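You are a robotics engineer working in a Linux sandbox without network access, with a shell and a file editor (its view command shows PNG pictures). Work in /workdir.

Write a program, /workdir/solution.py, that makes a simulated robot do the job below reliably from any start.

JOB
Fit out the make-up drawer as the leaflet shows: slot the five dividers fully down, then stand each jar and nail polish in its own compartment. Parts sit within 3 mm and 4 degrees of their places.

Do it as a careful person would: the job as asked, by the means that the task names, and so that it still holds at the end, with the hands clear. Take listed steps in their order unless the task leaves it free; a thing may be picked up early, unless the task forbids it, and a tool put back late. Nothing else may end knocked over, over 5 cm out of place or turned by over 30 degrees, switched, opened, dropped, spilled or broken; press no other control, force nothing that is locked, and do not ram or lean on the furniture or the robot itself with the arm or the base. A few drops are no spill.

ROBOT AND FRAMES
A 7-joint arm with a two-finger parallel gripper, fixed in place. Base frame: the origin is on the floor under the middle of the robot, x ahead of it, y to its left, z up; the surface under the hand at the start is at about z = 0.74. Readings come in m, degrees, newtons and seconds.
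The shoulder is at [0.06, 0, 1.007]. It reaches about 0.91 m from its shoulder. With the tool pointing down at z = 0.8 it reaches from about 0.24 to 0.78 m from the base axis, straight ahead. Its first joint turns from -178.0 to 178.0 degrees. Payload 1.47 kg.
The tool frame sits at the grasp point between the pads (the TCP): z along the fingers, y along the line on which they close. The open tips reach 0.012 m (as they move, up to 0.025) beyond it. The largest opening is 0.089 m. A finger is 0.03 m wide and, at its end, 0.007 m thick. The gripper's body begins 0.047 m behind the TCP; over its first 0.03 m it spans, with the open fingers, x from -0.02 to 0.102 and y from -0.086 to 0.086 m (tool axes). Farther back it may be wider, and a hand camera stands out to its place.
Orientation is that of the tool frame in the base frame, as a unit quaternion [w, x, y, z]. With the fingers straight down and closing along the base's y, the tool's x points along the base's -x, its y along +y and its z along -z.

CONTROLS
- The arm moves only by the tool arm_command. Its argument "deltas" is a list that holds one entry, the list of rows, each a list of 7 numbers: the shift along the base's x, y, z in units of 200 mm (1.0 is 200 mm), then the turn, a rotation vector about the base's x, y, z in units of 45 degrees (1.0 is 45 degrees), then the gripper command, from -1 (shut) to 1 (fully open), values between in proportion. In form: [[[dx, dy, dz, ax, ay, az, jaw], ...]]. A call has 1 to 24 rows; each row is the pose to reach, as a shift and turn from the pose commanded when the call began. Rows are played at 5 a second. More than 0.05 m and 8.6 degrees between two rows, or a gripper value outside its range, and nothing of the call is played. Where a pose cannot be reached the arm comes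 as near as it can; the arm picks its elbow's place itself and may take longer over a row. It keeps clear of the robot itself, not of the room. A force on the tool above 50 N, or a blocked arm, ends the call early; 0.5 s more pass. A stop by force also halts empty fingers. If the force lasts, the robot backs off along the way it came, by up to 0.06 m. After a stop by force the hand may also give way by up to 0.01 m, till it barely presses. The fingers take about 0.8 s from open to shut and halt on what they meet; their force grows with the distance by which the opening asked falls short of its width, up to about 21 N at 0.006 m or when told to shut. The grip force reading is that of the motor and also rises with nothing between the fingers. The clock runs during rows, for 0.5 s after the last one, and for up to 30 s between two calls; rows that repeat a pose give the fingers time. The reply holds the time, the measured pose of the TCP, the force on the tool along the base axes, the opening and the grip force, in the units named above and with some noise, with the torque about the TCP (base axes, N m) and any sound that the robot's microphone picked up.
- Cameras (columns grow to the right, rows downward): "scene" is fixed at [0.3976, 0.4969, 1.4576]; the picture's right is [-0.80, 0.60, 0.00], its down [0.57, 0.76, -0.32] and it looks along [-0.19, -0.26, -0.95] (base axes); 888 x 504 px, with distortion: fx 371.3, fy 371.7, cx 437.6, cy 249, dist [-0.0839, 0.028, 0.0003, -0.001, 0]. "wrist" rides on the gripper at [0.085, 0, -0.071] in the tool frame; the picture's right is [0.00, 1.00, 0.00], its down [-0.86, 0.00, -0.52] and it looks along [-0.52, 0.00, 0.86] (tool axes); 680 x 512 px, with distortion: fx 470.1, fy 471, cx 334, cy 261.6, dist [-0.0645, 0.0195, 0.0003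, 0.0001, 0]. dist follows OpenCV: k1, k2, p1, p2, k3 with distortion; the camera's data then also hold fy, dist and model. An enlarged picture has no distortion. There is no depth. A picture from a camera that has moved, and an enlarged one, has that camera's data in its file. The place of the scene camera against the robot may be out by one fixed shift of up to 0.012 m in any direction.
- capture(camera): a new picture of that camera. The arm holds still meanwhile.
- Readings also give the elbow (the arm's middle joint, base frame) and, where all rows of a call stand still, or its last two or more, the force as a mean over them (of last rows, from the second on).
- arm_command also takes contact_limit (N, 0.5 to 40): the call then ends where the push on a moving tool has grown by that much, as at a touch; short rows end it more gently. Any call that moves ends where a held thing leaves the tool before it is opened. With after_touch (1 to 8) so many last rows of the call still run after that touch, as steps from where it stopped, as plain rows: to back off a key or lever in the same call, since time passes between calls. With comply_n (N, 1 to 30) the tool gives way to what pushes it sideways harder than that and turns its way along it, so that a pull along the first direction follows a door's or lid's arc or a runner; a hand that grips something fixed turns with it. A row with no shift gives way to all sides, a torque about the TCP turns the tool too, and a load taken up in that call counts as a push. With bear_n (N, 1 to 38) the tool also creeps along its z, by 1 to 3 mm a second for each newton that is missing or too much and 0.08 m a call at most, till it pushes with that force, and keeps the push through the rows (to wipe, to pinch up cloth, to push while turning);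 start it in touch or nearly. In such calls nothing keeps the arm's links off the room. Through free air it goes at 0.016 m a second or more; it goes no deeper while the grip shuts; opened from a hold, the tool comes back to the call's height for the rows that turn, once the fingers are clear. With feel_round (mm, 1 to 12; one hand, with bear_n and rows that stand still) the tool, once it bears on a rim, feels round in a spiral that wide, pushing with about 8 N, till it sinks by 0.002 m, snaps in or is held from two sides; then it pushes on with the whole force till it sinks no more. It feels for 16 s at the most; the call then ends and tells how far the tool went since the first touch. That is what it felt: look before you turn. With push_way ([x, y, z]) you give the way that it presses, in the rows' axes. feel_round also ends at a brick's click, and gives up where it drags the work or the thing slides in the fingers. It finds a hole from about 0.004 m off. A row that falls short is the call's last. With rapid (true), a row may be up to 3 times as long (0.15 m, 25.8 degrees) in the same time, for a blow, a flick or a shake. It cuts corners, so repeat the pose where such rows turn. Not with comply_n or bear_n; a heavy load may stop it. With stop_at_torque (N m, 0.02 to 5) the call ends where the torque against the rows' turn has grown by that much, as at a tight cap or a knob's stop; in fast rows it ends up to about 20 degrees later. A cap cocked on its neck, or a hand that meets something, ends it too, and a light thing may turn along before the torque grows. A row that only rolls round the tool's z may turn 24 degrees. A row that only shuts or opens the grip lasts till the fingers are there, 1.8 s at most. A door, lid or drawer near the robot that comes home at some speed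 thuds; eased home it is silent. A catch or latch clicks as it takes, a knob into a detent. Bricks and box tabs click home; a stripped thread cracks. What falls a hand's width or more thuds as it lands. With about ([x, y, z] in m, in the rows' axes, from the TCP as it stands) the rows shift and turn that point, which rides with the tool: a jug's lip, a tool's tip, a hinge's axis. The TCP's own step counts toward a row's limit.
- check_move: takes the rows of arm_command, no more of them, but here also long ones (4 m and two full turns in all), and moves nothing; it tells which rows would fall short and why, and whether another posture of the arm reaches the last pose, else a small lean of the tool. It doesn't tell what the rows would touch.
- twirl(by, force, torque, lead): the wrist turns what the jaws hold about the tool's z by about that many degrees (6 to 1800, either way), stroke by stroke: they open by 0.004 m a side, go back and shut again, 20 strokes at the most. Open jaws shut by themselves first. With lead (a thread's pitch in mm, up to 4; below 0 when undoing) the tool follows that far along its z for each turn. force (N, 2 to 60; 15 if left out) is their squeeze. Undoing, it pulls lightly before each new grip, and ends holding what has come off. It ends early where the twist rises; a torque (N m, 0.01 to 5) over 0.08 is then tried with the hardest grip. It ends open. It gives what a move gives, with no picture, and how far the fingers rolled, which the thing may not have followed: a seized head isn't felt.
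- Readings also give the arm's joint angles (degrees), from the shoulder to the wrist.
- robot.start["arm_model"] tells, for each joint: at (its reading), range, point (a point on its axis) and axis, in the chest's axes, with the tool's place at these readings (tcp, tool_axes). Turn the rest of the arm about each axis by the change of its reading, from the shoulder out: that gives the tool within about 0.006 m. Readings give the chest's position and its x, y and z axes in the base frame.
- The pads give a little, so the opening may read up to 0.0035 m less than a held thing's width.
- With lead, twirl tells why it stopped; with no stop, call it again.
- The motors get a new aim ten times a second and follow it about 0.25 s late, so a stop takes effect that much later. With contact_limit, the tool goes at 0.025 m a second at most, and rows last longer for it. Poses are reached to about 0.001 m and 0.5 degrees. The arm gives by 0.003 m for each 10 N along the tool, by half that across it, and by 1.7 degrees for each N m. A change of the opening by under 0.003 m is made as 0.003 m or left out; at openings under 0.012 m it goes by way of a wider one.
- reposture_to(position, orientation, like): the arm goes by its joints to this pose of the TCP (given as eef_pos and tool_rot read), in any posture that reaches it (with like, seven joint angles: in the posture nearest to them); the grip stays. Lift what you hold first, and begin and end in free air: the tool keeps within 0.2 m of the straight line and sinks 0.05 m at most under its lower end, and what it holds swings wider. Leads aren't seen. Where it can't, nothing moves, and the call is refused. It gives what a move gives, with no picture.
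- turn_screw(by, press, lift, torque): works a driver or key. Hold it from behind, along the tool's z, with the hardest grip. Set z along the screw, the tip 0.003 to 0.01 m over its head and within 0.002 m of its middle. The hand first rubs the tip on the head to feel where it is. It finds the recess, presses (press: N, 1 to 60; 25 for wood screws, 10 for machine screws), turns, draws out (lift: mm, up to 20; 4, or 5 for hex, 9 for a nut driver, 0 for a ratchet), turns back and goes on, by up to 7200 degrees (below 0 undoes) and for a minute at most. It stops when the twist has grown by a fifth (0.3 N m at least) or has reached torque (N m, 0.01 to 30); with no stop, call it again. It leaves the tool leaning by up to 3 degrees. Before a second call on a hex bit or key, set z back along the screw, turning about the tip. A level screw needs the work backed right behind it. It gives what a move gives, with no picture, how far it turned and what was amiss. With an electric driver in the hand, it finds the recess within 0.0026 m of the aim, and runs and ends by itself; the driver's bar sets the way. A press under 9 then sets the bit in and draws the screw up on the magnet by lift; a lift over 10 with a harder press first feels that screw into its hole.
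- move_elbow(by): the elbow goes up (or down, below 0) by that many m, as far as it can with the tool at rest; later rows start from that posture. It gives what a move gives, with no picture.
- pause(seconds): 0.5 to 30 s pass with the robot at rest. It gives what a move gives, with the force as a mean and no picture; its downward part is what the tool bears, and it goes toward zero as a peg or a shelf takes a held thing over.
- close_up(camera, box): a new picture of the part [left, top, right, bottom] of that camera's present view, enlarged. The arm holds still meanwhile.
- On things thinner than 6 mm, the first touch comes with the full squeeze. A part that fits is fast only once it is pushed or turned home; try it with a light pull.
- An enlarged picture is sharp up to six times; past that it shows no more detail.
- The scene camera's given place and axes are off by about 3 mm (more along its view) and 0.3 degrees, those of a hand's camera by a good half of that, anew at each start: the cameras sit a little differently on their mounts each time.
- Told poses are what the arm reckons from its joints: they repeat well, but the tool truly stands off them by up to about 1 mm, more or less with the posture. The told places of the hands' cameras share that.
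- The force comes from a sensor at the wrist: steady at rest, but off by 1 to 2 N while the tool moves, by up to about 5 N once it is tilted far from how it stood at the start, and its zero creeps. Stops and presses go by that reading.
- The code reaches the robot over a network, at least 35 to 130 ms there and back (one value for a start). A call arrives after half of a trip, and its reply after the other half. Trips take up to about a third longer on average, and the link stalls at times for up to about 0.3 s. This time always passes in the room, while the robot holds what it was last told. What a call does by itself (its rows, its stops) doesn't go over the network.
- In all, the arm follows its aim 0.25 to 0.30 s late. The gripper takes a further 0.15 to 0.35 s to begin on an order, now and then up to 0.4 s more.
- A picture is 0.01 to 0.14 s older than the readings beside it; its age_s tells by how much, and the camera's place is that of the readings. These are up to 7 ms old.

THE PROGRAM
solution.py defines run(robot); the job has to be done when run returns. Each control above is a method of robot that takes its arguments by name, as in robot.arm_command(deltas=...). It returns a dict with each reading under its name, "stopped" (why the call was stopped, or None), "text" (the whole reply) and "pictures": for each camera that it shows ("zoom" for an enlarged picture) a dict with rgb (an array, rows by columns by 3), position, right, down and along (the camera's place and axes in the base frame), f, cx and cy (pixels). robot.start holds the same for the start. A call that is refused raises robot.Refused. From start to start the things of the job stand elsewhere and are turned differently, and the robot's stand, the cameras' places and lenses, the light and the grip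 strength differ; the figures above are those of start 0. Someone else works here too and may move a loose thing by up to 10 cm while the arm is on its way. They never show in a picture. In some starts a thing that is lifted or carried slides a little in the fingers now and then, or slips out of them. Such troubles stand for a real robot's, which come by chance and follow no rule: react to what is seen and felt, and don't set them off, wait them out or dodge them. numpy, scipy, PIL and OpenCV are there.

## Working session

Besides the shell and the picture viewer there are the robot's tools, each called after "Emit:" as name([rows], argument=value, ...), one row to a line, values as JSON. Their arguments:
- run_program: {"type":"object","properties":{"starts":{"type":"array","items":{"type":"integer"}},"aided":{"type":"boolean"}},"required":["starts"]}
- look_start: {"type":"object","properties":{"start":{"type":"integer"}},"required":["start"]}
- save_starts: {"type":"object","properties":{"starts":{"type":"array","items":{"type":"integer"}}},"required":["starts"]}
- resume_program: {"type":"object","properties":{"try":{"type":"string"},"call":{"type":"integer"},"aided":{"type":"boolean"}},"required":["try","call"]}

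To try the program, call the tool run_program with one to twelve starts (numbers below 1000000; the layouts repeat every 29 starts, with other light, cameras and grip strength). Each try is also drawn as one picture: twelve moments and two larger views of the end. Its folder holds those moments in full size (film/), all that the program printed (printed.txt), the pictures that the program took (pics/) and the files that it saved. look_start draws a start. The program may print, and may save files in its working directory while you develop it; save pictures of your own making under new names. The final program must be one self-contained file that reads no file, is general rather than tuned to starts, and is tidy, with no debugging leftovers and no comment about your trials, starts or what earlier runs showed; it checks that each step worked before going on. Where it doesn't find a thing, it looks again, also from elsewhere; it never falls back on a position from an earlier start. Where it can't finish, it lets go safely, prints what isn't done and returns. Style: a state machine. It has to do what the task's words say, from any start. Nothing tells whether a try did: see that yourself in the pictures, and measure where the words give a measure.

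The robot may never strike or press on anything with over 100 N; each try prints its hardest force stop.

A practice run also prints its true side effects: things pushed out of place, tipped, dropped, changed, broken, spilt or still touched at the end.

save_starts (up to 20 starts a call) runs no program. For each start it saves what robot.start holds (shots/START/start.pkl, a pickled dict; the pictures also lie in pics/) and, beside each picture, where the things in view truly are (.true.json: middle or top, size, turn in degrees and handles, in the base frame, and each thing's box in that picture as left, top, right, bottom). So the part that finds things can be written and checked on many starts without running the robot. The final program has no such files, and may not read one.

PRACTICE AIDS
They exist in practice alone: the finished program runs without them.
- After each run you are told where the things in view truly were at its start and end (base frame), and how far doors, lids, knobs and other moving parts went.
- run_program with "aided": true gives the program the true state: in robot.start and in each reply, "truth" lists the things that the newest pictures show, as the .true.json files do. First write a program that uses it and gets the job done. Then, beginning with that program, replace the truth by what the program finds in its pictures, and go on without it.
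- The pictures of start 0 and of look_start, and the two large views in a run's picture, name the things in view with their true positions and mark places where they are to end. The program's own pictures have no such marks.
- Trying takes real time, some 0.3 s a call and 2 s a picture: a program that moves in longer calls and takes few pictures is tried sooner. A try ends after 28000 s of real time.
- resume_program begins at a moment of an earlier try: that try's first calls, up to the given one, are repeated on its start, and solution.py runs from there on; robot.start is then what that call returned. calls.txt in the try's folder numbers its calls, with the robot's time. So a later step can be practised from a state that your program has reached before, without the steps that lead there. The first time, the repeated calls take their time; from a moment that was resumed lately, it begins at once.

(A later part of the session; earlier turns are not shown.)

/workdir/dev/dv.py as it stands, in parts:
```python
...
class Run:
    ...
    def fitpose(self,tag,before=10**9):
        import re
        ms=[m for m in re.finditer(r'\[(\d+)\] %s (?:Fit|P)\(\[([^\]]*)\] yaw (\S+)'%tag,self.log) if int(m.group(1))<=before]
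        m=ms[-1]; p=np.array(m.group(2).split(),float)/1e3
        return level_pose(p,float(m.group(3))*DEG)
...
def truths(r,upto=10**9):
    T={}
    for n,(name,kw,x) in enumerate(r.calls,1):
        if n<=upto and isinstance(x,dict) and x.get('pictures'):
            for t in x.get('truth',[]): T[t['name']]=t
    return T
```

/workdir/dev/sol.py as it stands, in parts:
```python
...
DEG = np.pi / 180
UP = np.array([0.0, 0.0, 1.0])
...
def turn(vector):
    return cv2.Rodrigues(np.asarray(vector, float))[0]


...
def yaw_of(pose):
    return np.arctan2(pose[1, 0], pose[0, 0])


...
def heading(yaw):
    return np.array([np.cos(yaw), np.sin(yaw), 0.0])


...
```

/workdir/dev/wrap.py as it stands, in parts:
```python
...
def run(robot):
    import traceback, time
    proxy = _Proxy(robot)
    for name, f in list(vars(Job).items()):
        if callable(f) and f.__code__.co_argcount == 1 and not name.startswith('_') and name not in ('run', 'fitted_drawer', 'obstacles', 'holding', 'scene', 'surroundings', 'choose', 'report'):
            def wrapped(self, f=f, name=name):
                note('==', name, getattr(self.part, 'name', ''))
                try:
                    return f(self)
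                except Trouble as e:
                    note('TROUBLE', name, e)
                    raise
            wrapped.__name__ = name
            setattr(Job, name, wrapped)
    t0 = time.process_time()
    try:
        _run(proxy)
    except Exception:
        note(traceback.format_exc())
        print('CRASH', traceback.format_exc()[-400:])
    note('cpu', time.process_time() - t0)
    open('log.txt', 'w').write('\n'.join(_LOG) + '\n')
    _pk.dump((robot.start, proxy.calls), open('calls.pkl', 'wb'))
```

View /workdir/dev/m0.png

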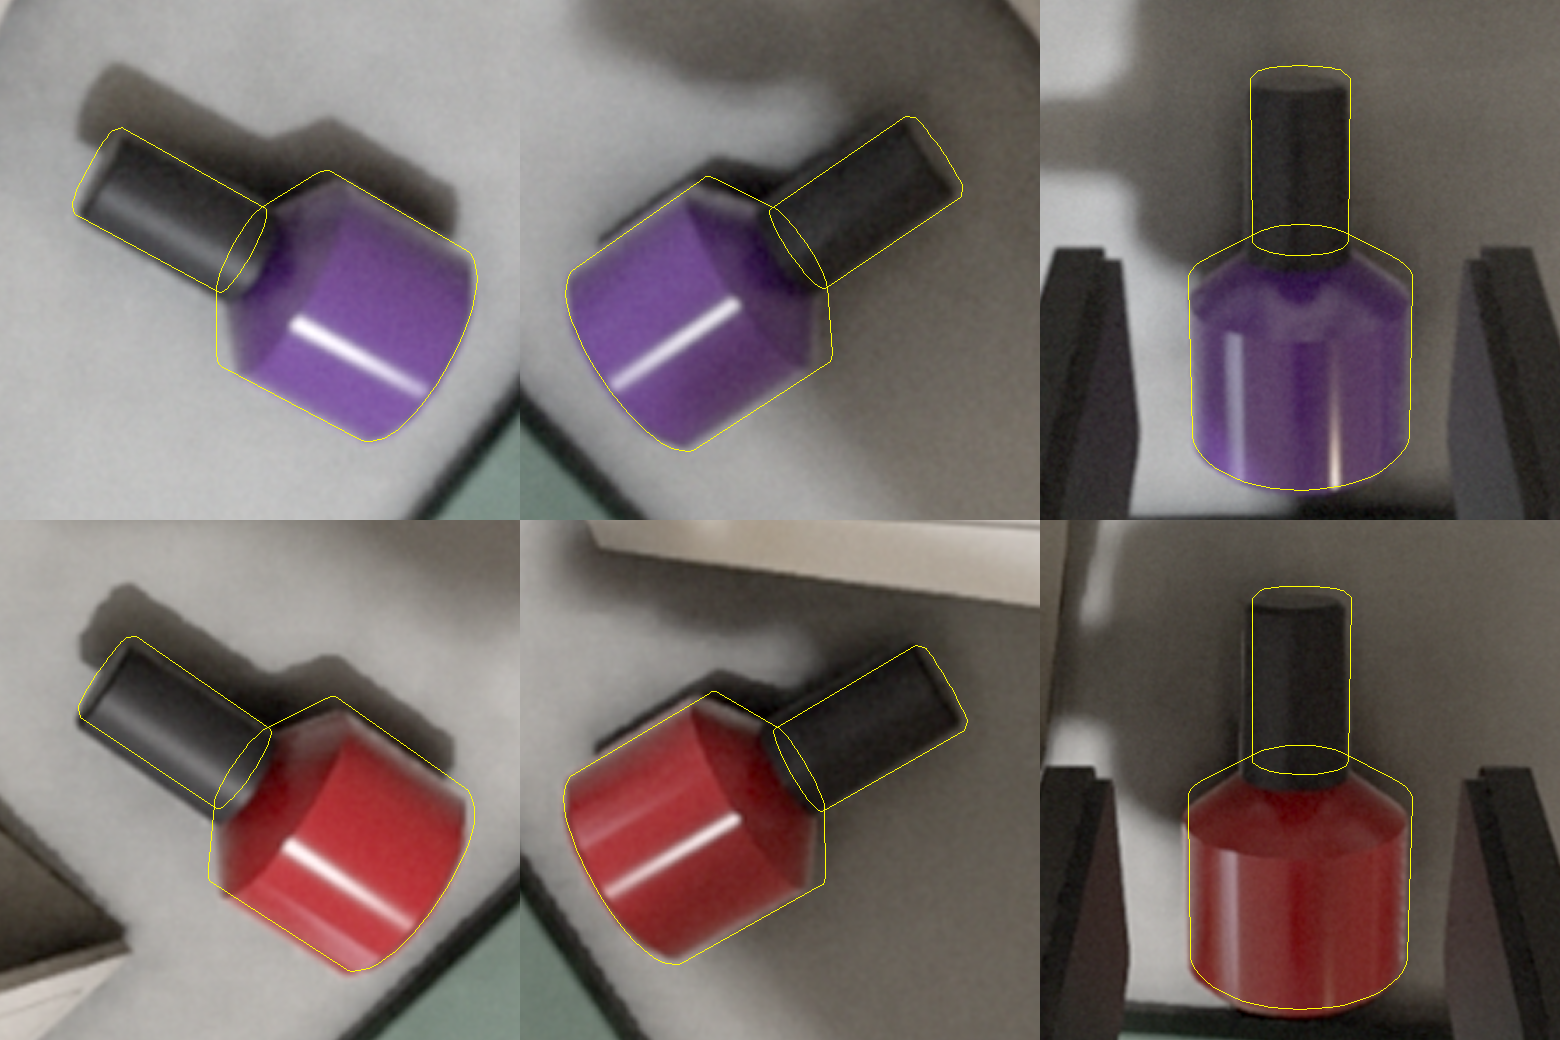

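```bash
cd /workdir; cat > dev/a8.py <<'E'
from cases import *
for d in sorted(glob.glob('runs/%s_*'%sys.argv[1])):
    r=Run(d); cur=None; T=truths(r); Dl=r.fitpose('drawer'); yaw=yaw_of(Dl); R=turn(UP*yaw)
    dc=np.array(T['make-up drawer']['centre'])+0.0125*heading(yaw+np.pi/2); out=[]; final=False
    vec=lambda s:np.array(s.split(),float)/1e3
    for line in r.log.split('\n'):
        m=re.match(r'\[(\d+)\] == (\w+) ?(\w*) ?(jar|nail polish)?',line)
        if m: state=m.group(2); cur=m.group(3)+' '+str(m.group(4))
        m=re.match(r'\[(\d+)\] move (\w+) P\(\S* *.*?yaw (\S+).*?yaw (\S+)',line)
        if m: final=m.group(2)=='True'; ya,yb=float(m.group(3))*DEG,float(m.group(4))*DEG
        m=re.match(r'\[(\d+)\] refined P\(\[([^\]]*)\]',line)
        if m and final:
            t=truths(r,int(m.group(1)))[cur]; e=(vec(m.group(2))-t['centre']); e_pick=(e@turn(UP*ya))[:2]
        m=re.match(r'\[(\d+)\] drawer Fit\(\[([^\]]*)\]',line)
        if m: e_dr=((vec(m.group(2))-dc)@R)[:2]; 
        if m and state=='set_item': e_d=e_dr
        m=re.match(r'\[(\d+)\] set P\(\[([^\]]*)\].*?\) \[([^\]]*)\]',line)
        if m and final:
            e=(np.array(T[cur]['centre'])-vec(m.group(2)))
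            out.append('   %s pick(x,y tool) %s drawer %s arm %s true-set (tool) %s (drawer) %s'%(cur[:4],(e_pick*1e3).round(1),(e_d*1e3).round(1),(vec(m.group(3))@R*1e3)[:2].round(1),((e@turn(UP*yb))[:2]*1e3).round(1),((e@R)[:2]*1e3).round(1)))
    print(d[-3:],'mount',(r.mounting*[1e3,1e3,1e3,57,57,57]).round(2),'last drawer',(e_dr*1e3).round(1)); print('\n'.join(out))
E
python3 dev/a8.py 015
```

```text
Traceback (most recent call last):
  File "/workdir/dev/a8.py", line 20, in <module>
    out.append('   %s pick(x,y tool) %s drawer %s arm %s true-set (tool) %s (drawer) %s'%(cur[:4],(e_pick*1e3).round(1),(e_d*1e3).round(1),(vec(m.group(3))@R*1e3)[:2].round(1),((e@turn(UP*yb))[:2]*1e3).round(1),((e@R)[:2]*1e3).round(1)))
                                                                                                                         ^^^
NameError: name 'e_d' is not defined. Did you mean: 'e_dr'?
```

```bash
cd /workdir; sed -i "s/state=='set_item'/state in('set_item','aim_over_place')/" dev/a8.py; sed -i "s/'choose', 'report')/'choose', 'report', 'aim_over_place')/" dev/wrap.py; python3 dev/a8.py 015 | sed -E 's/ +/ /g'
```

```text
116 mount [ 0.59 0.78 -0.28 0.1 0.03 -0.02] last drawer [-0.8 -0.9]
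 pink pick(x,y tool) [-1.4 0.1] drawer [-0.9 -0.5] arm [-0.5 0.3] true-set (tool) [ 1. -0.5] (drawer) [-0.4 1. ]
 yell pick(x,y tool) [-1.1 0.4] drawer [-0.6 -0.9] arm [-0.8 0.2] true-set (tool) [1.4 0.3] (drawer) [0.7 1.2]
 blue pick(x,y tool) [-0.1 0.3] drawer [-0.7 -0.8] arm [ 0.6 -0.5] true-set (tool) [0. 0.] (drawer) [0. 0.]
 teal pick(x,y tool) [-1.5 -0.1] drawer [-1. -0.6] arm [-0.6 0.6] true-set (tool) [ 1. -1.2] (drawer) [1.2 1. ]
119 mount [ 0.28 0.47 1.99 -0.06 0.05 -0.07] last drawer [ 0.6 -0.1]
 pink pick(x,y tool) [-0.3 0.1] drawer [ 0.2 -0.3] arm [-0.6 1. ] true-set (tool) [0.5 0.1] (drawer) [-0.4 0.3]
 yell pick(x,y tool) [-0. -0.2] drawer [0.9 0. ] arm [0.3 0.4] true-set (tool) [ 0.2 -0.3] (drawer) [ 0.4 -0.1]
 blue pick(x,y tool) [ 0.4 -0.2] drawer [ 0.3 -0.4] arm [-0.2 0.5] true-set (tool) [-0.7 -0.2] (drawer) [ 0.5 -0.5]
 teal pick(x,y tool) [0.4 0. ] drawer [0.8 0.2] arm [-0.2 1.1] true-set (tool) [-0.9 0.4] (drawer) [-0.4 -0.9]
125 mount [ 0.76 2.13 -0.88 0.16 0.06 -0.05] last drawer [-2.2 -1.5]

128 mount [-2.34 -1.02 -6.17 -0.07 0.15 -0.01] last drawer [0.6 0.3]
 pink pick(x,y tool) [ 0.2 -1. ] drawer [0.9 0.3] arm [0.3 0.3] true-set (tool) [-1.5 0.9] (drawer) [ 0.4 -1.7]
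 yell pick(x,y tool) [ 0.7 -1.6] drawer [1. 0.2] arm [-0.5 0.5] true-set (tool) [-1.3 -1.1] (drawer) [-0.1 -1.7]
 blue pick(x,y tool) [ 0.8 -0.5] drawer [1.1 0.4] arm [0.1 1.1] true-set (tool) [-2.5 0.1] (drawer) [ 1.2 -2.2]
 teal pick(x,y tool) [ 0.2 -0.9] drawer [1.3 0.2] arm [0.2 0.5] true-set (tool) [-0.3 0.4] (drawer) [-0.4 -0.3]
 purp pick(x,y tool) [ 0.5 -0.9] drawer [1.8 0.3] arm [0.3 1.4] true-set (tool) [-0.7 0.9] (drawer) [ 0.6 -0.9]
 red pick(x,y tool) [ 0. -0.6] drawer [0.9 0.7] arm [0. 0.1] true-set (tool) [-0.6 0.3] (drawer) [-0.3 -0.6]
134 mount [-0.08 -0.33 -0.12 0.07 0. -0.02] last drawer [0.1 1.2]
 pink pick(x,y tool) [1.1 0.4] drawer [-0.1 1.4] arm [-0.3 0.4] true-set (tool) [-1.1 0.1] (drawer) [ 0.7 -0.9]
 yell pick(x,y tool) [ 0.9 -0.2] drawer [-0.1 1.1] arm [-0.2 0.4] true-set (tool) [-1.6 0.1] (drawer) [-1.2 -1.1]
 blue pick(x,y tool) [ 0.9 -0. ] drawer [0. 1.4] arm [-0.1 0.9] true-set (tool) [-0.5 -0.2] (drawer) [ 0.4 -0.3]
 teal pick(x,y tool) [0. 0.4] drawer [0.1 1.5] arm [-0.2 0.3] true-set (tool) [-0.8 -1.3] (drawer) [ 1.3 -0.8]
139 mount [-0.53 1.02 -3.71 -0.05 0.05 -0.04] last drawer [-0.5 -1.2]
 pink pick(x,y tool) [-1.6 0.3] drawer [-0.5 0.2] arm [-0.7 -0. ] true-set (tool) [1.1 0.4] (drawer) [-1.1 0.5]
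 yell pick(x,y tool) [-1.1 0.6] drawer [-0.3 -0.1] arm [-0.4 0.3] true-set (tool) [-0.1 0.8] (drawer) [-0.6 0.5]
 blue pick(x,y tool) [-1.3 1.1] drawer [-0.3 -0.1] arm [-0.2 -0. ] true-set (tool) [0.4 0.9] (drawer) [-1. -0.2]
 teal pick(x,y tool) [-1.4 1.3] drawer [-0.3 0.4] arm [-0.2 0.9] true-set (tool) [ 0.1 -0.9] (drawer) [0.9 0.1]
 purp pick(x,y tool) [1.3 1.4] drawer [ 0. -0.1] arm [-0.5 0.6] true-set (tool) [-1.7 -0.5] (drawer) [1.7 0.5]
144 mount [-0.17 -0.11 -1.81 0.17 -0.12 0.09] last drawer [ 0.3 -0.5]
 pink pick(x,y tool) [-1.3 -0.9] drawer [ 0.5 -0.4] arm [-0. 0.8] true-set (tool) [ 0.1 -0.1] (drawer) [-0. 0.1]
 yell pick(x,y tool) [-0.1 -1. ] drawer [ 0.7 -0.7] arm [-0.5 0.2] true-set (tool) [-0.2 -0.1] (drawer) [-0.1 -0.2]
 blue pick(x,y tool) [-0.4 -0.9] drawer [ 1. -0.8] arm [-0.3 0.1] true-set (tool) [0.7 0.4] (drawer) [-0.7 0.4]
 teal pick(x,y tool) [-0.4 -0.1] drawer [ 0.7 -0.7] arm [0.4 0.6] true-set (tool) [0.9 1.4] (drawer) [-1.4 0.9]
 purp pick(x,y tool) [-0.8 -1.3] drawer [ 1.2 -0. ] arm [0.3 0.9] true-set (tool) [1.7 1.4] (drawer) [-1.7 -1.4]
 red pick(x,y tool) [-1.2 -0.6] drawer [ 0.6 -1.9] arm [-0.1 0.9] true-set (tool) [0.6 1.1] (drawer) [-1.1 0.6]
150 mount [-1.32 1.28 2.12 0.04 0.27 -0.1 ] last drawer [0.3 0. ]
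 pink pick(x,y tool) [ 0.6 -0.7] drawer [0.5 0.2] arm [0.1 0.4] true-set (tool) [-1.4 1.1] (drawer) [ 0.2 -1.8]
 yell pick(x,y tool) [ 0.6 -1.2] drawer [0.9 0.3] arm [1. 0.3] true-set (tool) [-1.7 0.3] (drawer) [-1.4 -1. ]
 blue pick(x,y tool) [ 0.8 -0.6] drawer [0.8 0.4] arm [-0.6 0.7] true-set (tool) [0. 0.] (drawer) [0. 0.]
 teal pick(x,y tool) [ 0.9 -0.9] drawer [0.2 0.2] arm [-0.3 0.3] true-set (tool) [-1.5 1.4] (drawer) [-1.4 -1.5]
 purp pick(x,y tool) [-0.2 -1.1] drawer [ 1.2 -0.1] arm [0.3 0.1] true-set (tool) [0.6 1.1] (drawer) [-0.6 -1.1]
```

```bash
cd /workdir; ls; wc -l dev/src/*.py; cat dev/build.sh; cat dev/src/p1_base.py
```

```text
__pycache__
dev
pics
runs
shots
solution.py
start0
  267 dev/src/p1_base.py
  352 dev/src/p2_vision.py
  127 dev/src/p3_find.py
  283 dev/src/p4_arm.py
  153 dev/src/p5_plan.py
   77 dev/src/p6_slot.py
  467 dev/src/p7_job.py
 1726 total
#!/bin/bash
# build.sh [dev]: join the parts; with "dev" add the logging wrapper
cd /workdir
cat dev/src/p*.py > dev/sol.py
cp dev/sol.py solution.py
if [ -n "$1" ]; then cat dev/wrap.py >> solution.py; fi
if [ -n "$2" ]; then cat "$2" >> solution.py; fi
python3 -m py_compile solution.py
"""Fit out the make-up drawer: five dividers, then the jars, then the nail polishes.

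Everything is found by fitting models of the parts to pictures. The job is a state
machine (class Job); each state checks its result and names the state that follows.
Lengths are in metres, angles in radians, poses are 4 x 4 matrices in the base frame.
"""
from dataclasses import dataclass, field, replace
from functools import cached_property, lru_cache
from itertools import combinations, product

import cv2
import numpy as np
from scipy.optimize import least_squares, linear_sum_assignment
from scipy.spatial.transform import Rotation

DEG = np.pi / 180
UP = np.array([0.0, 0.0, 1.0])


# ---------------------------------------------------------------- geometry

def unit(v):
    v = np.asarray(v, float)
    return v / np.maximum(np.linalg.norm(v, axis=-1, keepdims=True), 1e-12)


def wrap(angle):
    return (angle + np.pi) % (2 * np.pi) - np.pi


def turn(vector):
    return cv2.Rodrigues(np.asarray(vector, float))[0]


def turn_vector(matrix):
    return Rotation.from_matrix(matrix).as_rotvec()


def make_pose(place=(0, 0, 0), axes=np.eye(3)):
    pose = np.eye(4)
    pose[:3, :3], pose[:3, 3] = axes, place
    return pose


def level_pose(place, yaw):
    return make_pose(place, turn(UP * yaw))


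def axes_from(x, z):
    """Axes with the given z, and with x as near as it can be to the given one."""
    z = unit(z)
    x = unit(x - z * (np.asarray(x) @ z))
    return np.column_stack([x, np.cross(z, x), z])


def apply(pose, points):
    return np.asarray(points, float) @ pose[:3, :3].T + pose[:3, 3]


def invert(pose):
    return make_pose(-pose[:3, :3].T @ pose[:3, 3], pose[:3, :3].T)


def nudge(pose, change):
    """The pose shifted by change[:3] and turned by change[3:], in its own axes."""
    return pose @ make_pose(change[:3], turn(change[3:]))


def shifted(pose, shift):
    return make_pose(pose[:3, 3] + shift, pose[:3, :3])


def yaw_of(pose):
    return np.arctan2(pose[1, 0], pose[0, 0])


def tilt_of(pose):
    return np.arccos(np.clip(pose[2, 2], -1, 1))


def gap(a, b):
    """Distance and angle between two poses."""
    return (np.linalg.norm(a[:3, 3] - b[:3, 3]),
            np.linalg.norm(turn_vector(a[:3, :3].T @ b[:3, :3])))


def heading(yaw):
    return np.array([np.cos(yaw), np.sin(yaw), 0.0])


# ---------------------------------------------------------------- the parts

TABLE_Z = 0.740
BOARD_Z = 0.749
BOARD_HALF = (0.350, 0.180)

# The drawer's frame: under the middle of its inside, x to the right, y to the back.
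INSIDE_HALF = (0.132, 0.097)
WALL, LINER, SLOT = 0.012, 0.004, 0.005
FLOOR_TOP, LINER_TOP, WALL_TOP, FRONT_TOP = 0.006, 0.050, 0.068, 0.078
SLOTS_X = (-0.065, 0.0, 0.065)
SLOTS_Y = (-0.032, 0.032)
COMPARTMENTS = list(product((-0.0975, -0.0325, 0.0325, 0.0975), (-0.0635, 0.0, 0.0635)))

DIVIDER_LENGTH = {'long': 0.263, 'short': 0.193}
DIVIDER_HEIGHT, DIVIDER_THICK, CHAMFER = 0.040, 0.004, 0.002
RACK = (('long', -0.325), ('long', -0.291),
        ('short', -0.257), ('short', -0.223), ('short', -0.189))

# Turned things: rings (height, radius) of the coloured body, then of the black cap.
SHAPES = {'jar': (((0.0, 0.0238), (0.001, 0.0245), (0.0545, 0.0245), (0.056, 0.023)),),
          'nail polish': (((0.0, 0.0172), (0.001, 0.018), (0.028, 0.018), (0.034, 0.008)),
                          ((0.034, 0.0077), (0.060, 0.0077), (0.061, 0.0067)))}
GROOVE_Z = 0.037
ITEMS = (('pink', 'jar'), ('yellow', 'jar'), ('blue', 'jar'),
         ('teal', 'nail polish'), ('purple', 'nail polish'), ('red', 'nail polish'))

WHITE, WOOD, GREEN, OTHER = range(4)


@dataclass(eq=False)
class Body:
    """A rigid thing made of boxes: rows of low corner, high corner and material."""
    boxes: np.ndarray
    pose: np.ndarray

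    def at(self, pose):
        return replace(self, pose=pose)

    def hit(self, eye, rays):
        """How far each ray goes until it meets the thing, and the material there."""
        origin, local = apply(invert(self.pose), eye), rays @ self.pose[:3, :3]
        inverse = 1 / np.where(abs(local) < 1e-9, 1e-9, local)[:, None]
        a, b = (self.boxes[:, :3] - origin) * inverse, (self.boxes[:, 3:6] - origin) * inverse
        enter, leave = np.minimum(a, b).max(2), np.maximum(a, b).min(2)
        enter[(enter > leave) | (enter < 0)] = np.inf
        return enter.min(1), self.boxes[enter.argmin(1), 6]

    def distance(self, points):
        """The least distance of some points from the thing."""
        local = apply(invert(self.pose), points)
        apart = np.maximum(self.boxes[:, :3] - local.max(0), local.min(0) - self.boxes[:, 3:6]).max(1)
        boxes = self.boxes[apart <= max(0.03, apart.min())]
        beyond = np.maximum(boxes[:, :3] - local[:, None], local[:, None] - boxes[:, 3:6])
        return (np.linalg.norm(np.maximum(beyond, 0), axis=2) + np.minimum(beyond.max(2), 0)).min()

    def skin(self):
        return box_skin(self.boxes[:, :3].min(0), self.boxes[:, 3:6].max(0), 0.01)


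@dataclass(eq=False)
class Turned:
    """A jar or a nail polish. Its frame lies in the middle of its foot, with z along its axis."""
    colour: str
    kind: str
    pose: np.ndarray

    def at(self, pose):
        return replace(self, pose=pose)

    @property
    def cylinders(self):
        """Low end, high end and radius of the body and of the cap."""
        return [(rings[0][0], rings[-1][0], rings[1][1]) for rings in SHAPES[self.kind]]

    @property
    def middle(self):
        return apply(self.pose, UP * self.cylinders[0][1] / 2)

    def hit(self, eye, rays):
        origin, local = apply(invert(self.pose), eye), rays @ self.pose[:3, :3] + 1e-9
        slope = (local[:, :2] ** 2).sum(1)
        nearest = -(local[:, :2] @ origin[:2]) / slope
        distance = np.full(len(rays), np.inf)
        for low, high, radius in self.cylinders:
            square = nearest ** 2 - (origin[:2] @ origin[:2] - (radius + 0.002) ** 2) / slope
            half = np.sqrt(np.maximum(square, 0))
            ends = np.sort((np.array([[low], [high + 0.002]]) - origin[2]) / local[:, 2], axis=0)
            enter, leave = np.maximum(nearest - half, ends[0]), np.minimum(nearest + half, ends[1])
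            distance = np.minimum(distance, np.where((enter < leave) & (enter > 0), enter, np.inf))
        return distance, np.full(len(rays), OTHER)

    def distance(self, points):
        x, y, z = apply(invert(self.pose), points).T
        beyond = np.array([(np.hypot(x, y) - radius, np.maximum(low - z, z - high))
                           for low, high, radius in self.cylinders])
        return (np.linalg.norm(np.maximum(beyond, 0), axis=1) + np.minimum(beyond.max(1), 0)).min()

    def skin(self):
        return np.vstack([ring_points(tuple((z, radius) for z in np.linspace(low, high, 5)), 20)
                          for low, high, radius in self.cylinders])


@lru_cache(maxsize=None)
def ring_points(rings, count=48):
    return np.array([radius * heading(angle) + z * UP for z, radius in rings
                     for angle in np.arange(count) * 2 * np.pi / count])


def corners(low, high):
    return np.array(list(product(*zip(low, high))), float)


def box_skin(low, high, spacing):
    lines = [np.linspace(a, b, max(2, int(np.ceil((b - a) / spacing)) + 1)) for a, b in zip(low, high)]
    points = np.array(list(product(*lines)))
    return points[(np.isclose(points, low) | np.isclose(points, high)).any(1)]


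def drawer_boxes():
    a, b = INSIDE_HALF
    boxes = [(-a, -b, 0, a, b, FLOOR_TOP, WHITE),
             (-a - WALL, -b, 0, -a, b + WALL, WALL_TOP, WHITE),
             (a, -b, 0, a + WALL, b + WALL, WALL_TOP, WHITE),
             (-a, b, 0, a, b + WALL, WALL_TOP, WHITE),
             (-0.152, -b - WALL, 0, 0.152, -b, FRONT_TOP, WHITE),
             (-0.013, -b - WALL - 0.025, 0.026, 0.013, -b - WALL, 0.052, OTHER)]
    for y, (x0, x1) in product((-b, b - LINER), between_slots(a, SLOTS_X)):
        boxes.append((x0, y, FLOOR_TOP, x1, y + LINER, LINER_TOP, WOOD))
    for x, (y0, y1) in product((-a, a - LINER), between_slots(b, SLOTS_Y)):
        boxes.append((x, y0, FLOOR_TOP, x + LINER, y1, LINER_TOP, WOOD))
    return np.array(boxes)


def between_slots(half, slots):
    ends = [-half] + [s + side * SLOT / 2 for s in slots for side in (-1, 1)] + [half]
    return list(zip(ends[::2], ends[1::2]))


def divider_boxes(kind):
    """A divider about its middle; the long ones are notched from above, the short from below."""
    a, t, h = DIVIDER_LENGTH[kind] / 2, DIVIDER_THICK / 2, DIVIDER_HEIGHT / 2
    way, slots = (1, SLOTS_X) if kind == 'long' else (-1, SLOTS_Y)
    spans = [(-a + CHAMFER, a - CHAMFER, 0, -h), (-a, a, 0, -h + CHAMFER)]
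    for x0, x1 in between_slots(a, slots):
        spans += [(x0, x1, 0, h - CHAMFER), (x0 + CHAMFER, x1 - CHAMFER, 0, h)]
    return np.array([(x0, -t, min(way * z0, way * z1), x1, t, max(way * z0, way * z1), WOOD)
                     for x0, x1, z0, z1 in spans])


def board_boxes():
    a, b = BOARD_HALF
    boxes = [(-a, -b, TABLE_Z - BOARD_Z, a, b, 0, GREEN)]
    for (kind, x), side in product(RACK, (-1, 1)):
        y = side * (DIVIDER_LENGTH[kind] / 2 - 0.034)
        boxes.append((x - 0.010, y - 0.010, 0, x + 0.010, y + 0.010, 0.015, OTHER))
    return np.array(boxes)


def rack_pose(x):
    """Where a divider stands in its rack, in the board's frame."""
    return level_pose((x, 0, DIVIDER_HEIGHT / 2), np.pi / 2)


def slot_poses(kind):
    """Where the dividers of a kind belong, in the drawer's frame."""
    z = FLOOR_TOP + DIVIDER_HEIGHT / 2
    if kind == 'long':
        return [level_pose((0, y, z), 0) for y in SLOTS_Y]
    return [level_pose((x, 0, z), np.pi / 2) for x in SLOTS_X]


def placed_boxes(boxes, pose):
    """Boxes carried over by a pose that turns them by right angles."""
    a, b = apply(pose, boxes[:, :3]), apply(pose, boxes[:, 3:6])
    return np.column_stack([np.minimum(a, b), np.maximum(a, b), boxes[:, 6]])
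```

```bash
cd /workdir; cat dev/src/p2_vision.py
```

```text
# ---------------------------------------------------------------- pictures

# Hue (degrees), its tolerance, and the range of saturation.
COLOURS = {'pink': (341, 20, 0.17, 0.56), 'blue': (213, 15, 0.38, 1.1),
           'yellow': (52, 11, 0.42, 1.1), 'red': (358, 14, 0.56, 1.1),
           'purple': (270, 26, 0.33, 1.1), 'teal': (174, 22, 0.47, 1.1),
           WOOD: (30, 15, 0.38, 1.1), GREEN: (150, 55, 0.09, 0.48)}

# Mixes of red, green and blue that are higher on the first material than on the second.
CONTRAST = {(WHITE, WOOD): (-0.45, 0, 1), (WHITE, GREEN): (1, -0.6, 0), (WOOD, GREEN): (1, -1, 0)}


def ramp(value, middle, width):
    return np.clip((value - middle) / width + 0.5, 0, 1)


class View:
    """A picture freed of distortion, with its camera. `hidden` marks pixels of no use."""
    BORDER = 20

    def __init__(self, picture):
        f, cx, cy = picture['f'], picture['cx'], picture['cy']
        lens = np.array([[f, 0, cx], [0, picture.get('fy', f), cy], [0, 0, 1]])
        self.f, self.centre = f, np.array([cx, cy]) + self.BORDER
        flat = np.array([[f, 0, self.centre[0]], [0, f, self.centre[1]], [0, 0, 1]])
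        height, width = picture['rgb'].shape[:2]
        self.size = (width + 2 * self.BORDER, height + 2 * self.BORDER)
        x, y = cv2.initUndistortRectifyMap(lens, np.array(picture.get('dist', np.zeros(5)), float),
                                           None, flat, self.size, cv2.CV_32FC1)
        self.rgb = cv2.remap(picture['rgb'].astype(np.float32), x, y, cv2.INTER_CUBIC,
                             borderMode=cv2.BORDER_REPLICATE).clip(0, 255)
        self.hidden = ((x < 1) | (y < 1) | (x > width - 2) | (y > height - 2)).astype(np.uint8)
        left, _, right = np.linalg.svd(np.column_stack([picture[k] for k in ('right', 'down', 'along')]))
        self.told = make_pose(picture['position'], left @ right)
        self.pose = self.told
        self._maps = {}

    def correct(self, mounting):
        self.pose = nudge(self.told, mounting)

    @property
    def eye(self):
        return self.pose[:3, 3]

    def project(self, points):
        seen = (points - self.eye) @ self.pose[:3, :3]
        return seen[..., :2] / np.maximum(seen[..., 2:], 1e-3) * self.f + self.centre

    def rays(self, pixels):
        flat = (np.asarray(pixels, float) - self.centre) / self.f
        return unit(np.concatenate([flat, np.ones_like(flat[..., :1])], -1) @ self.pose[:3, :3].T)

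    def on_level(self, pixels, z):
        rays = self.rays(pixels)
        return self.eye + rays * (z - self.eye[2]) / np.minimum(rays[..., 2:], -1e-3)

    @staticmethod
    def sample(image, pixels, outside=0.0):
        grid = pixels.reshape(pixels.shape[0], -1, 2).astype(np.float32)
        values = cv2.remap(image, grid, None, cv2.INTER_LINEAR, borderValue=(outside,) * 3)
        return values.reshape(pixels.shape[:-1] + image.shape[2:])

    def shows(self, pixels):
        return self.sample(self.hidden, pixels, 1) == 0

    def outline(self, points):
        """The convex outline of some points in the picture."""
        return cv2.convexHull(self.project(points).clip(-2e4, 2e4).astype(np.float32))[:, 0]

    def hide(self, points):
        cv2.fillConvexPoly(self.hidden, self.outline(points).round().astype(np.int32), 1)

    @cached_property
    def hsv(self):
        return cv2.split(cv2.cvtColor(cv2.GaussianBlur(self.rgb, (0, 0), 0.8) / 255, cv2.COLOR_RGB2HSV))

    @cached_property
    def darkness(self):
        return -0.6 * np.log(cv2.GaussianBlur(self.rgb, (0, 0), 0.6).max(2) + 12)

    def likeness(self, colour):
        """How much each pixel looks like a colour or a material, from 0 to 1."""
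        if colour not in self._maps:
            hue, saturation, value = self.hsv
            if colour == WHITE:
                like = ramp(-saturation, -0.30, 0.12) * ramp(value, 0.45, 0.6) * (1 - self.likeness(GREEN))
            else:
                middle, tolerance, low, high = COLOURS[colour]
                off = abs((hue - middle + 180) % 360 - 180)
                like = (ramp(-off, -tolerance, 6) * ramp(saturation, low, 0.08)
                        * ramp(-saturation, -high, 0.08) * ramp(value, 0.08, 0.05))
            self._maps[colour] = like.astype(np.float32)
        return self._maps[colour]


# ---------------------------------------------------------------- fitting models to pictures

def cast(eye, rays, things, ground):
    """The material that each ray meets first, and how far away."""
    material = np.full(len(rays), ground)
    distance = (TABLE_Z - eye[2]) / np.minimum(rays[:, 2], -1e-3)
    for thing in things:
        far, kind = thing.hit(eye, rays)
        nearer = far < distance
        material[nearer], distance[nearer] = kind[nearer], far[nearer]
    return material, distance


def search_level(view, start, pattern, reach, yaws, step):
    """Try a grid of level poses round `start`; return the best and its score (0 to 1).

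    pattern(pose) lists pairs of an image and the points where that image should be bright."""
    span = np.arange(-reach, reach + step / 2, step)
    shifts = np.array([(x, y, 0) for x, y in product(span, span) if np.hypot(x, y) <= reach + step / 2])
    moved = (shifts @ view.pose[:3, :3]).astype(np.float32)
    best = (start, 0.0)
    for yaw in yaws:
        pose, scores = start @ level_pose((0, 0, 0), yaw), []
        for image, points in pattern(pose):
            spots = ((points - view.eye) @ view.pose[:3, :3]).astype(np.float32) + moved[:, None]
            pixels = spots[..., :2] / np.maximum(spots[..., 2:], 1e-3) * view.f + view.centre
            scores.append(view.sample(image, pixels, 0.35).mean(1))
        score = np.mean(scores, 0)
        if score.max() > best[1]:
            best = (shifted(pose, shifts[score.argmax()]), float(score.max()))
    return best


def search_body(view, body, reach, yaws, step, ground):
    """search_level for a thing made of boxes, by the colours of its materials."""
    low, high = body.boxes[:, :3].min(0), body.boxes[:, 3:6].max(0)
    margin = np.array([0.03, 0.03, 0])
    aims = np.random.default_rng(0).uniform(low - margin, high + margin, (2000, 3))
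    blur = max(0.5, 0.4 * step * view.f / np.linalg.norm(body.pose[:3, 3] - view.eye))
    images = {m: cv2.GaussianBlur(np.where(view.hidden, np.float32(0.35), view.likeness(m)), (0, 0), blur)
              for m in (WHITE, WOOD, GREEN)}

    def pattern(pose):
        rays = unit(apply(pose, aims) - view.eye)
        material, distance = cast(view.eye, rays, [body.at(pose)], ground)
        points = view.eye + rays * distance[:, None]
        return [(image, points[material == m][:160]) for m, image in images.items() if (material == m).sum() > 10]
    return search_level(view, body.pose, pattern, reach, yaws, step)


def seek_body(view, body, reach, yaw_reach, ground=GREEN):
    """search_body from coarse to fine."""
    step, yaw_step = np.clip(reach / 12, 0.004, 0.014), min(10 * DEG, yaw_reach / 3)
    pose, _ = search_body(view, body, reach, np.arange(-yaw_reach, yaw_reach * 1.01, yaw_step), step, ground)
    pose, _ = search_body(view, body.at(pose), 2 * step, np.linspace(-1, 1, 7) * yaw_step, step / 2.5, ground)
    return search_body(view, body.at(pose), 0.005, np.linspace(-1.5, 1.5, 7) * DEG, 0.001, ground)


def seek_drawer(view):
    """Search all of the arm's range that a view shows for the drawer, its front toward the robot."""
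    best = (None, 0.0)
    for azimuth in np.arange(-180, 180, 30) * DEG:
        seed = level_pose(0.57 * heading(azimuth) + BOARD_Z * UP, azimuth - np.pi / 2)
        if view.shows(view.project(apply(seed, [(0, 0, 0), (0, 0.15, 0), (0, -0.15, 0)]))).any():
            best = max(best, seek_body(view, Body(drawer_boxes(), seed), 0.24, 90 * DEG), key=lambda b: b[1])
    pose, score = best
    if pose is not None and pose[:2, 1] @ pose[:2, 3] < 0:
        pose = pose @ level_pose((0, 0, 0), np.pi)
    return pose, score



@lru_cache(maxsize=32)
def edge_points(boxes, spacing=0.006):
    """Points along the edges of the boxes, the edges' directions, and weights."""
    boxes, points, ways, weights = np.array(boxes), [], [], []
    for box, axis in product(boxes[boxes[:, 6] != OTHER], range(3)):
        length = box[3 + axis] - box[axis]
        if length > 0.012:
            along, weight = np.linspace(0.004, length - 0.004, int(length / spacing)), 1.0
        elif axis == 1 and np.all(boxes[:, 6] == WOOD):
            along, weight = [length / 2], 2.0
        else:
            continue
        for t, corner in product(along, product((0, 1), repeat=2)):
            share = np.insert(np.array(corner, float), axis, t / length)
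            points.append(box[:3] + share * (box[3:6] - box[:3]))
            ways.append(np.eye(3)[axis])
            weights.append(weight)
    return np.array(points), np.array(ways), np.array(weights)


def profiles(view, image, pixels, normals, reach):
    """An image's values on short lines across an outline, at half-pixel steps."""
    steps = np.arange(-reach - 1, reach + 1.01, 0.5)
    along = normals[:, ::-1] * (1, -1)
    grid = (pixels[:, None, None] + normals[:, None, None] * steps[:, None, None]
            + along[:, None, None] * np.array([-1.5, -0.5, 0.5, 1.5])[:, None])
    return view.sample(image, grid).mean(2), steps


def steepest(values, steps):
    """Where each profile rises most, and how much; nothing if that is at one of its ends."""
    rise = values[:, 4:] - values[:, :-4] + values[:, 3:-1] - values[:, 1:-3]
    rows, peak = np.arange(len(rise)), rise.argmax(1)
    inner = np.clip(peak, 1, rise.shape[1] - 2)
    a, b, c = rise[rows, inner - 1], rise[rows, inner], rise[rows, inner + 1]
    place = steps[2:-2][inner] + np.clip(0.25 * (a - c) / np.minimum(a - 2 * b + c, -1e-6), -0.5, 0.5)
    return place, np.where(peak == inner, b, 0.0)


@dataclass
class Marks:
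    """Edge points of a model, each with the spot and normal found for it in a view."""
    view: View
    points: np.ndarray
    pixels: np.ndarray
    normals: np.ndarray
    weights: np.ndarray
    expected: int

    def misses(self, pose):
        return ((self.view.project(apply(pose, self.points)) - self.pixels) * self.normals).sum(1)


def box_marks(view, body, others, ground, reach):
    """Look for the edges of a thing made of boxes where it stands out against another material."""
    points, ways, weights = edge_points(tuple(map(tuple, body.boxes)))
    world = apply(body.pose, points)
    pixels = view.project(world)
    along = view.project(apply(body.pose, points + ways * 0.001)) - pixels
    normals = unit(along)[:, ::-1] * (-1, 1)
    keep = ((np.linalg.norm(along, axis=1) > 0.25) & view.shows(pixels + normals * (reach + 2))
            & view.shows(pixels - normals * (reach + 2)))
    sides = {}
    for offset in (-0.3, 0.3, -2.5, 2.5):
        rays = view.rays(pixels[keep] + normals[keep] * offset)
        material, distance = np.full(len(keep), OTHER), np.zeros(len(keep))
        material[keep], distance[keep] = cast(view.eye, rays, [body, *others], ground)
        sides[offset] = material, distance
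        keep &= material != OTHER
        if offset == 0.3:
            depth = np.minimum(distance, sides[-0.3][1]) - np.linalg.norm(world - view.eye, axis=1)
            keep &= (material != sides[-0.3][0]) & (abs(depth) < 0.002) & (abs(distance - sides[-0.3][1]) > 0.003)
        elif abs(offset) > 1:
            keep &= material == sides[np.sign(offset) * 0.3][0]
    points, pixels, normals, weights = points[keep], pixels[keep], normals[keep], weights[keep]
    if not keep.any():
        return Marks(view, points, pixels, normals, weights, 0)
    mixes = np.array([CONTRAST[b, a] if (b, a) in CONTRAST else -np.array(CONTRAST[a, b])
                      for a, b in zip(sides[-0.3][0][keep], sides[0.3][0][keep])])
    colours, steps = profiles(view, view.rgb, pixels, normals, reach)
    place, rise = steepest((colours * mixes[:, None]).sum(2), steps)
    found = rise > 10
    pixels = pixels + normals * place[:, None]
    return Marks(view, points[found], pixels[found], normals[found], weights[found], len(found))


def outline_points(view, pose, rings, count):
    """Points of a turned part that make its outline in a view, their pixels and inward normals."""
    points = ring_points(rings)
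    pixels = view.project(apply(pose, points))
    loop = cv2.convexHull(pixels.astype(np.float32), returnPoints=False)[:, 0]
    loop = np.append(loop, loop[0])
    sides = np.diff(pixels[loop], axis=0)
    run = np.concatenate([[0], np.cumsum(np.linalg.norm(sides, axis=1))])
    at = np.linspace(0, run[-1], count, endpoint=False)
    points = np.column_stack([np.interp(at, run, column) for column in points[loop].T])
    normals = unit(sides)[np.searchsorted(run, at, 'right') - 1][:, ::-1] * (-1, 1)
    return points, view.project(apply(pose, points)), normals


def turned_marks(view, item, others, ground, reach):
    """Look for the outline of the coloured body and of the black cap."""
    parts, found, expected = SHAPES[item.kind], [], 0
    from_top = apply(invert(item.pose), view.eye)[2] > parts[0][-1][0]
    for index, rings in enumerate(parts):
        points, pixels, normals = outline_points(view, item.pose, rings, 24 if index else 60)
        keep = view.shows(pixels + normals * 3) & view.shows(pixels - normals * 3)
        for offset in (-1.5, 1.5):
            distance = cast(view.eye, view.rays(pixels + normals * offset), others, ground)[1]
            keep &= distance > np.linalg.norm(apply(item.pose, points) - view.eye, axis=1) - 0.008
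        if len(parts) > 1 and (index == 0 or not from_top):
            cover = view.outline(apply(item.pose, ring_points(parts[1 - index])))
            keep &= [cv2.pointPolygonTest(cover, tuple(p), True) < -2 for p in pixels.tolist()]
        if keep.any():
            points, pixels, normals = points[keep], pixels[keep], normals[keep]
            image = view.darkness if index else view.likeness(item.colour)
            place, rise = steepest(*profiles(view, image, pixels, normals, reach))
            pixels = pixels + normals * place[:, None]
            good = (rise > 0.3) & view.shows(pixels - normals * 2)
            found.append(np.column_stack([points, pixels, normals, np.full(len(good), 1 - index / 2)])[good])
            expected += len(good)
    rows = np.vstack(found or [np.zeros((0, 8))])
    return Marks(view, rows[:, :3], rows[:, 3:5], rows[:, 5:7], rows[:, 7], expected)


@dataclass
class Fit:
    """A fitted pose, the share and number of edge points that bear it out, and its uncertainty."""
    pose: np.ndarray
    support: float = 0.0
    count: int = 0
    sigma: np.ndarray = field(default_factory=lambda: np.ones(6))
    marks: list = field(default_factory=list)


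def solve(misses, start, spread, scale):
    """Robust least squares with a prior round zero. Returns the values and their uncertainty."""
    def terms(x):
        r = misses(x * spread) / scale
        return np.concatenate([np.sign(r) * np.sqrt(np.log1p(r * r)), x])
    result = least_squares(terms, start / spread, method='lm', max_nfev=30 * len(start))
    return result.x * spread, np.sqrt(np.diag(np.linalg.inv(result.jac.T @ result.jac))) * spread


def fit_thing(views, thing, spread, others=(), ground=WHITE, reaches=(7, 4, 2.5, 2)):
    """Fit a thing's edges to the views; `spread` tells how far each part of its pose may be off."""
    find_marks = box_marks if isinstance(thing, Body) else turned_marks
    spread, change = np.array(spread), np.zeros(6)
    for reach in reaches:
        guess = thing.at(nudge(thing.pose, change))
        marks = [find_marks(view, guess, others, ground, reach) for view in views]
        if sum(len(m.points) for m in marks) < 12:
            return Fit(thing.pose)

        def misses(change):
            pose = nudge(thing.pose, change)
            return np.concatenate([m.misses(pose) * m.weights for m in marks])
        change, sigma = solve(misses, change, spread, max(0.7, reach / 3))
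    pose = nudge(thing.pose, change)
    count = int(sum((abs(m.misses(pose)) < 1.5).sum() for m in marks))
    return Fit(pose, count / sum(m.expected for m in marks), count, sigma, marks)


def calibrate(fits):
    """The hand camera's error of mounting, from fits of a level body in several views."""
    groups, anchors = [], []
    for fit in fits:
        if not anchors or gap(fit.pose, anchors[-1])[0] > 0.012 or gap(fit.pose, anchors[-1])[1] > 1.5 * DEG:
            anchors.append(level_pose((*fit.pose[:2, 3], BOARD_Z), yaw_of(fit.pose)))
        groups.append(len(anchors) - 1)
    spread = np.concatenate([[0.002] * 3, [0.2 * DEG] * 3, [0.01, 0.01, 0.02] * len(anchors),
                             [0.0002] * 3 * len(fits)])

    def misses(x):
        places = x[6:6 + 3 * len(anchors)].reshape(-1, 3)
        slack = x[6 + 3 * len(anchors):].reshape(-1, 3)
        terms = []
        for fit, group, shift in zip(fits, groups, slack):
            marks = fit.marks[0]
            marks.view.correct(x[:6])
            pose = anchors[group] @ level_pose((*places[group, :2], 0), places[group, 2])
            terms.append(marks.misses(shifted(pose, shift)))
        return np.concatenate(terms)
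    return solve(misses, np.zeros(len(spread)), spread, 1.0)[0][:6]
```

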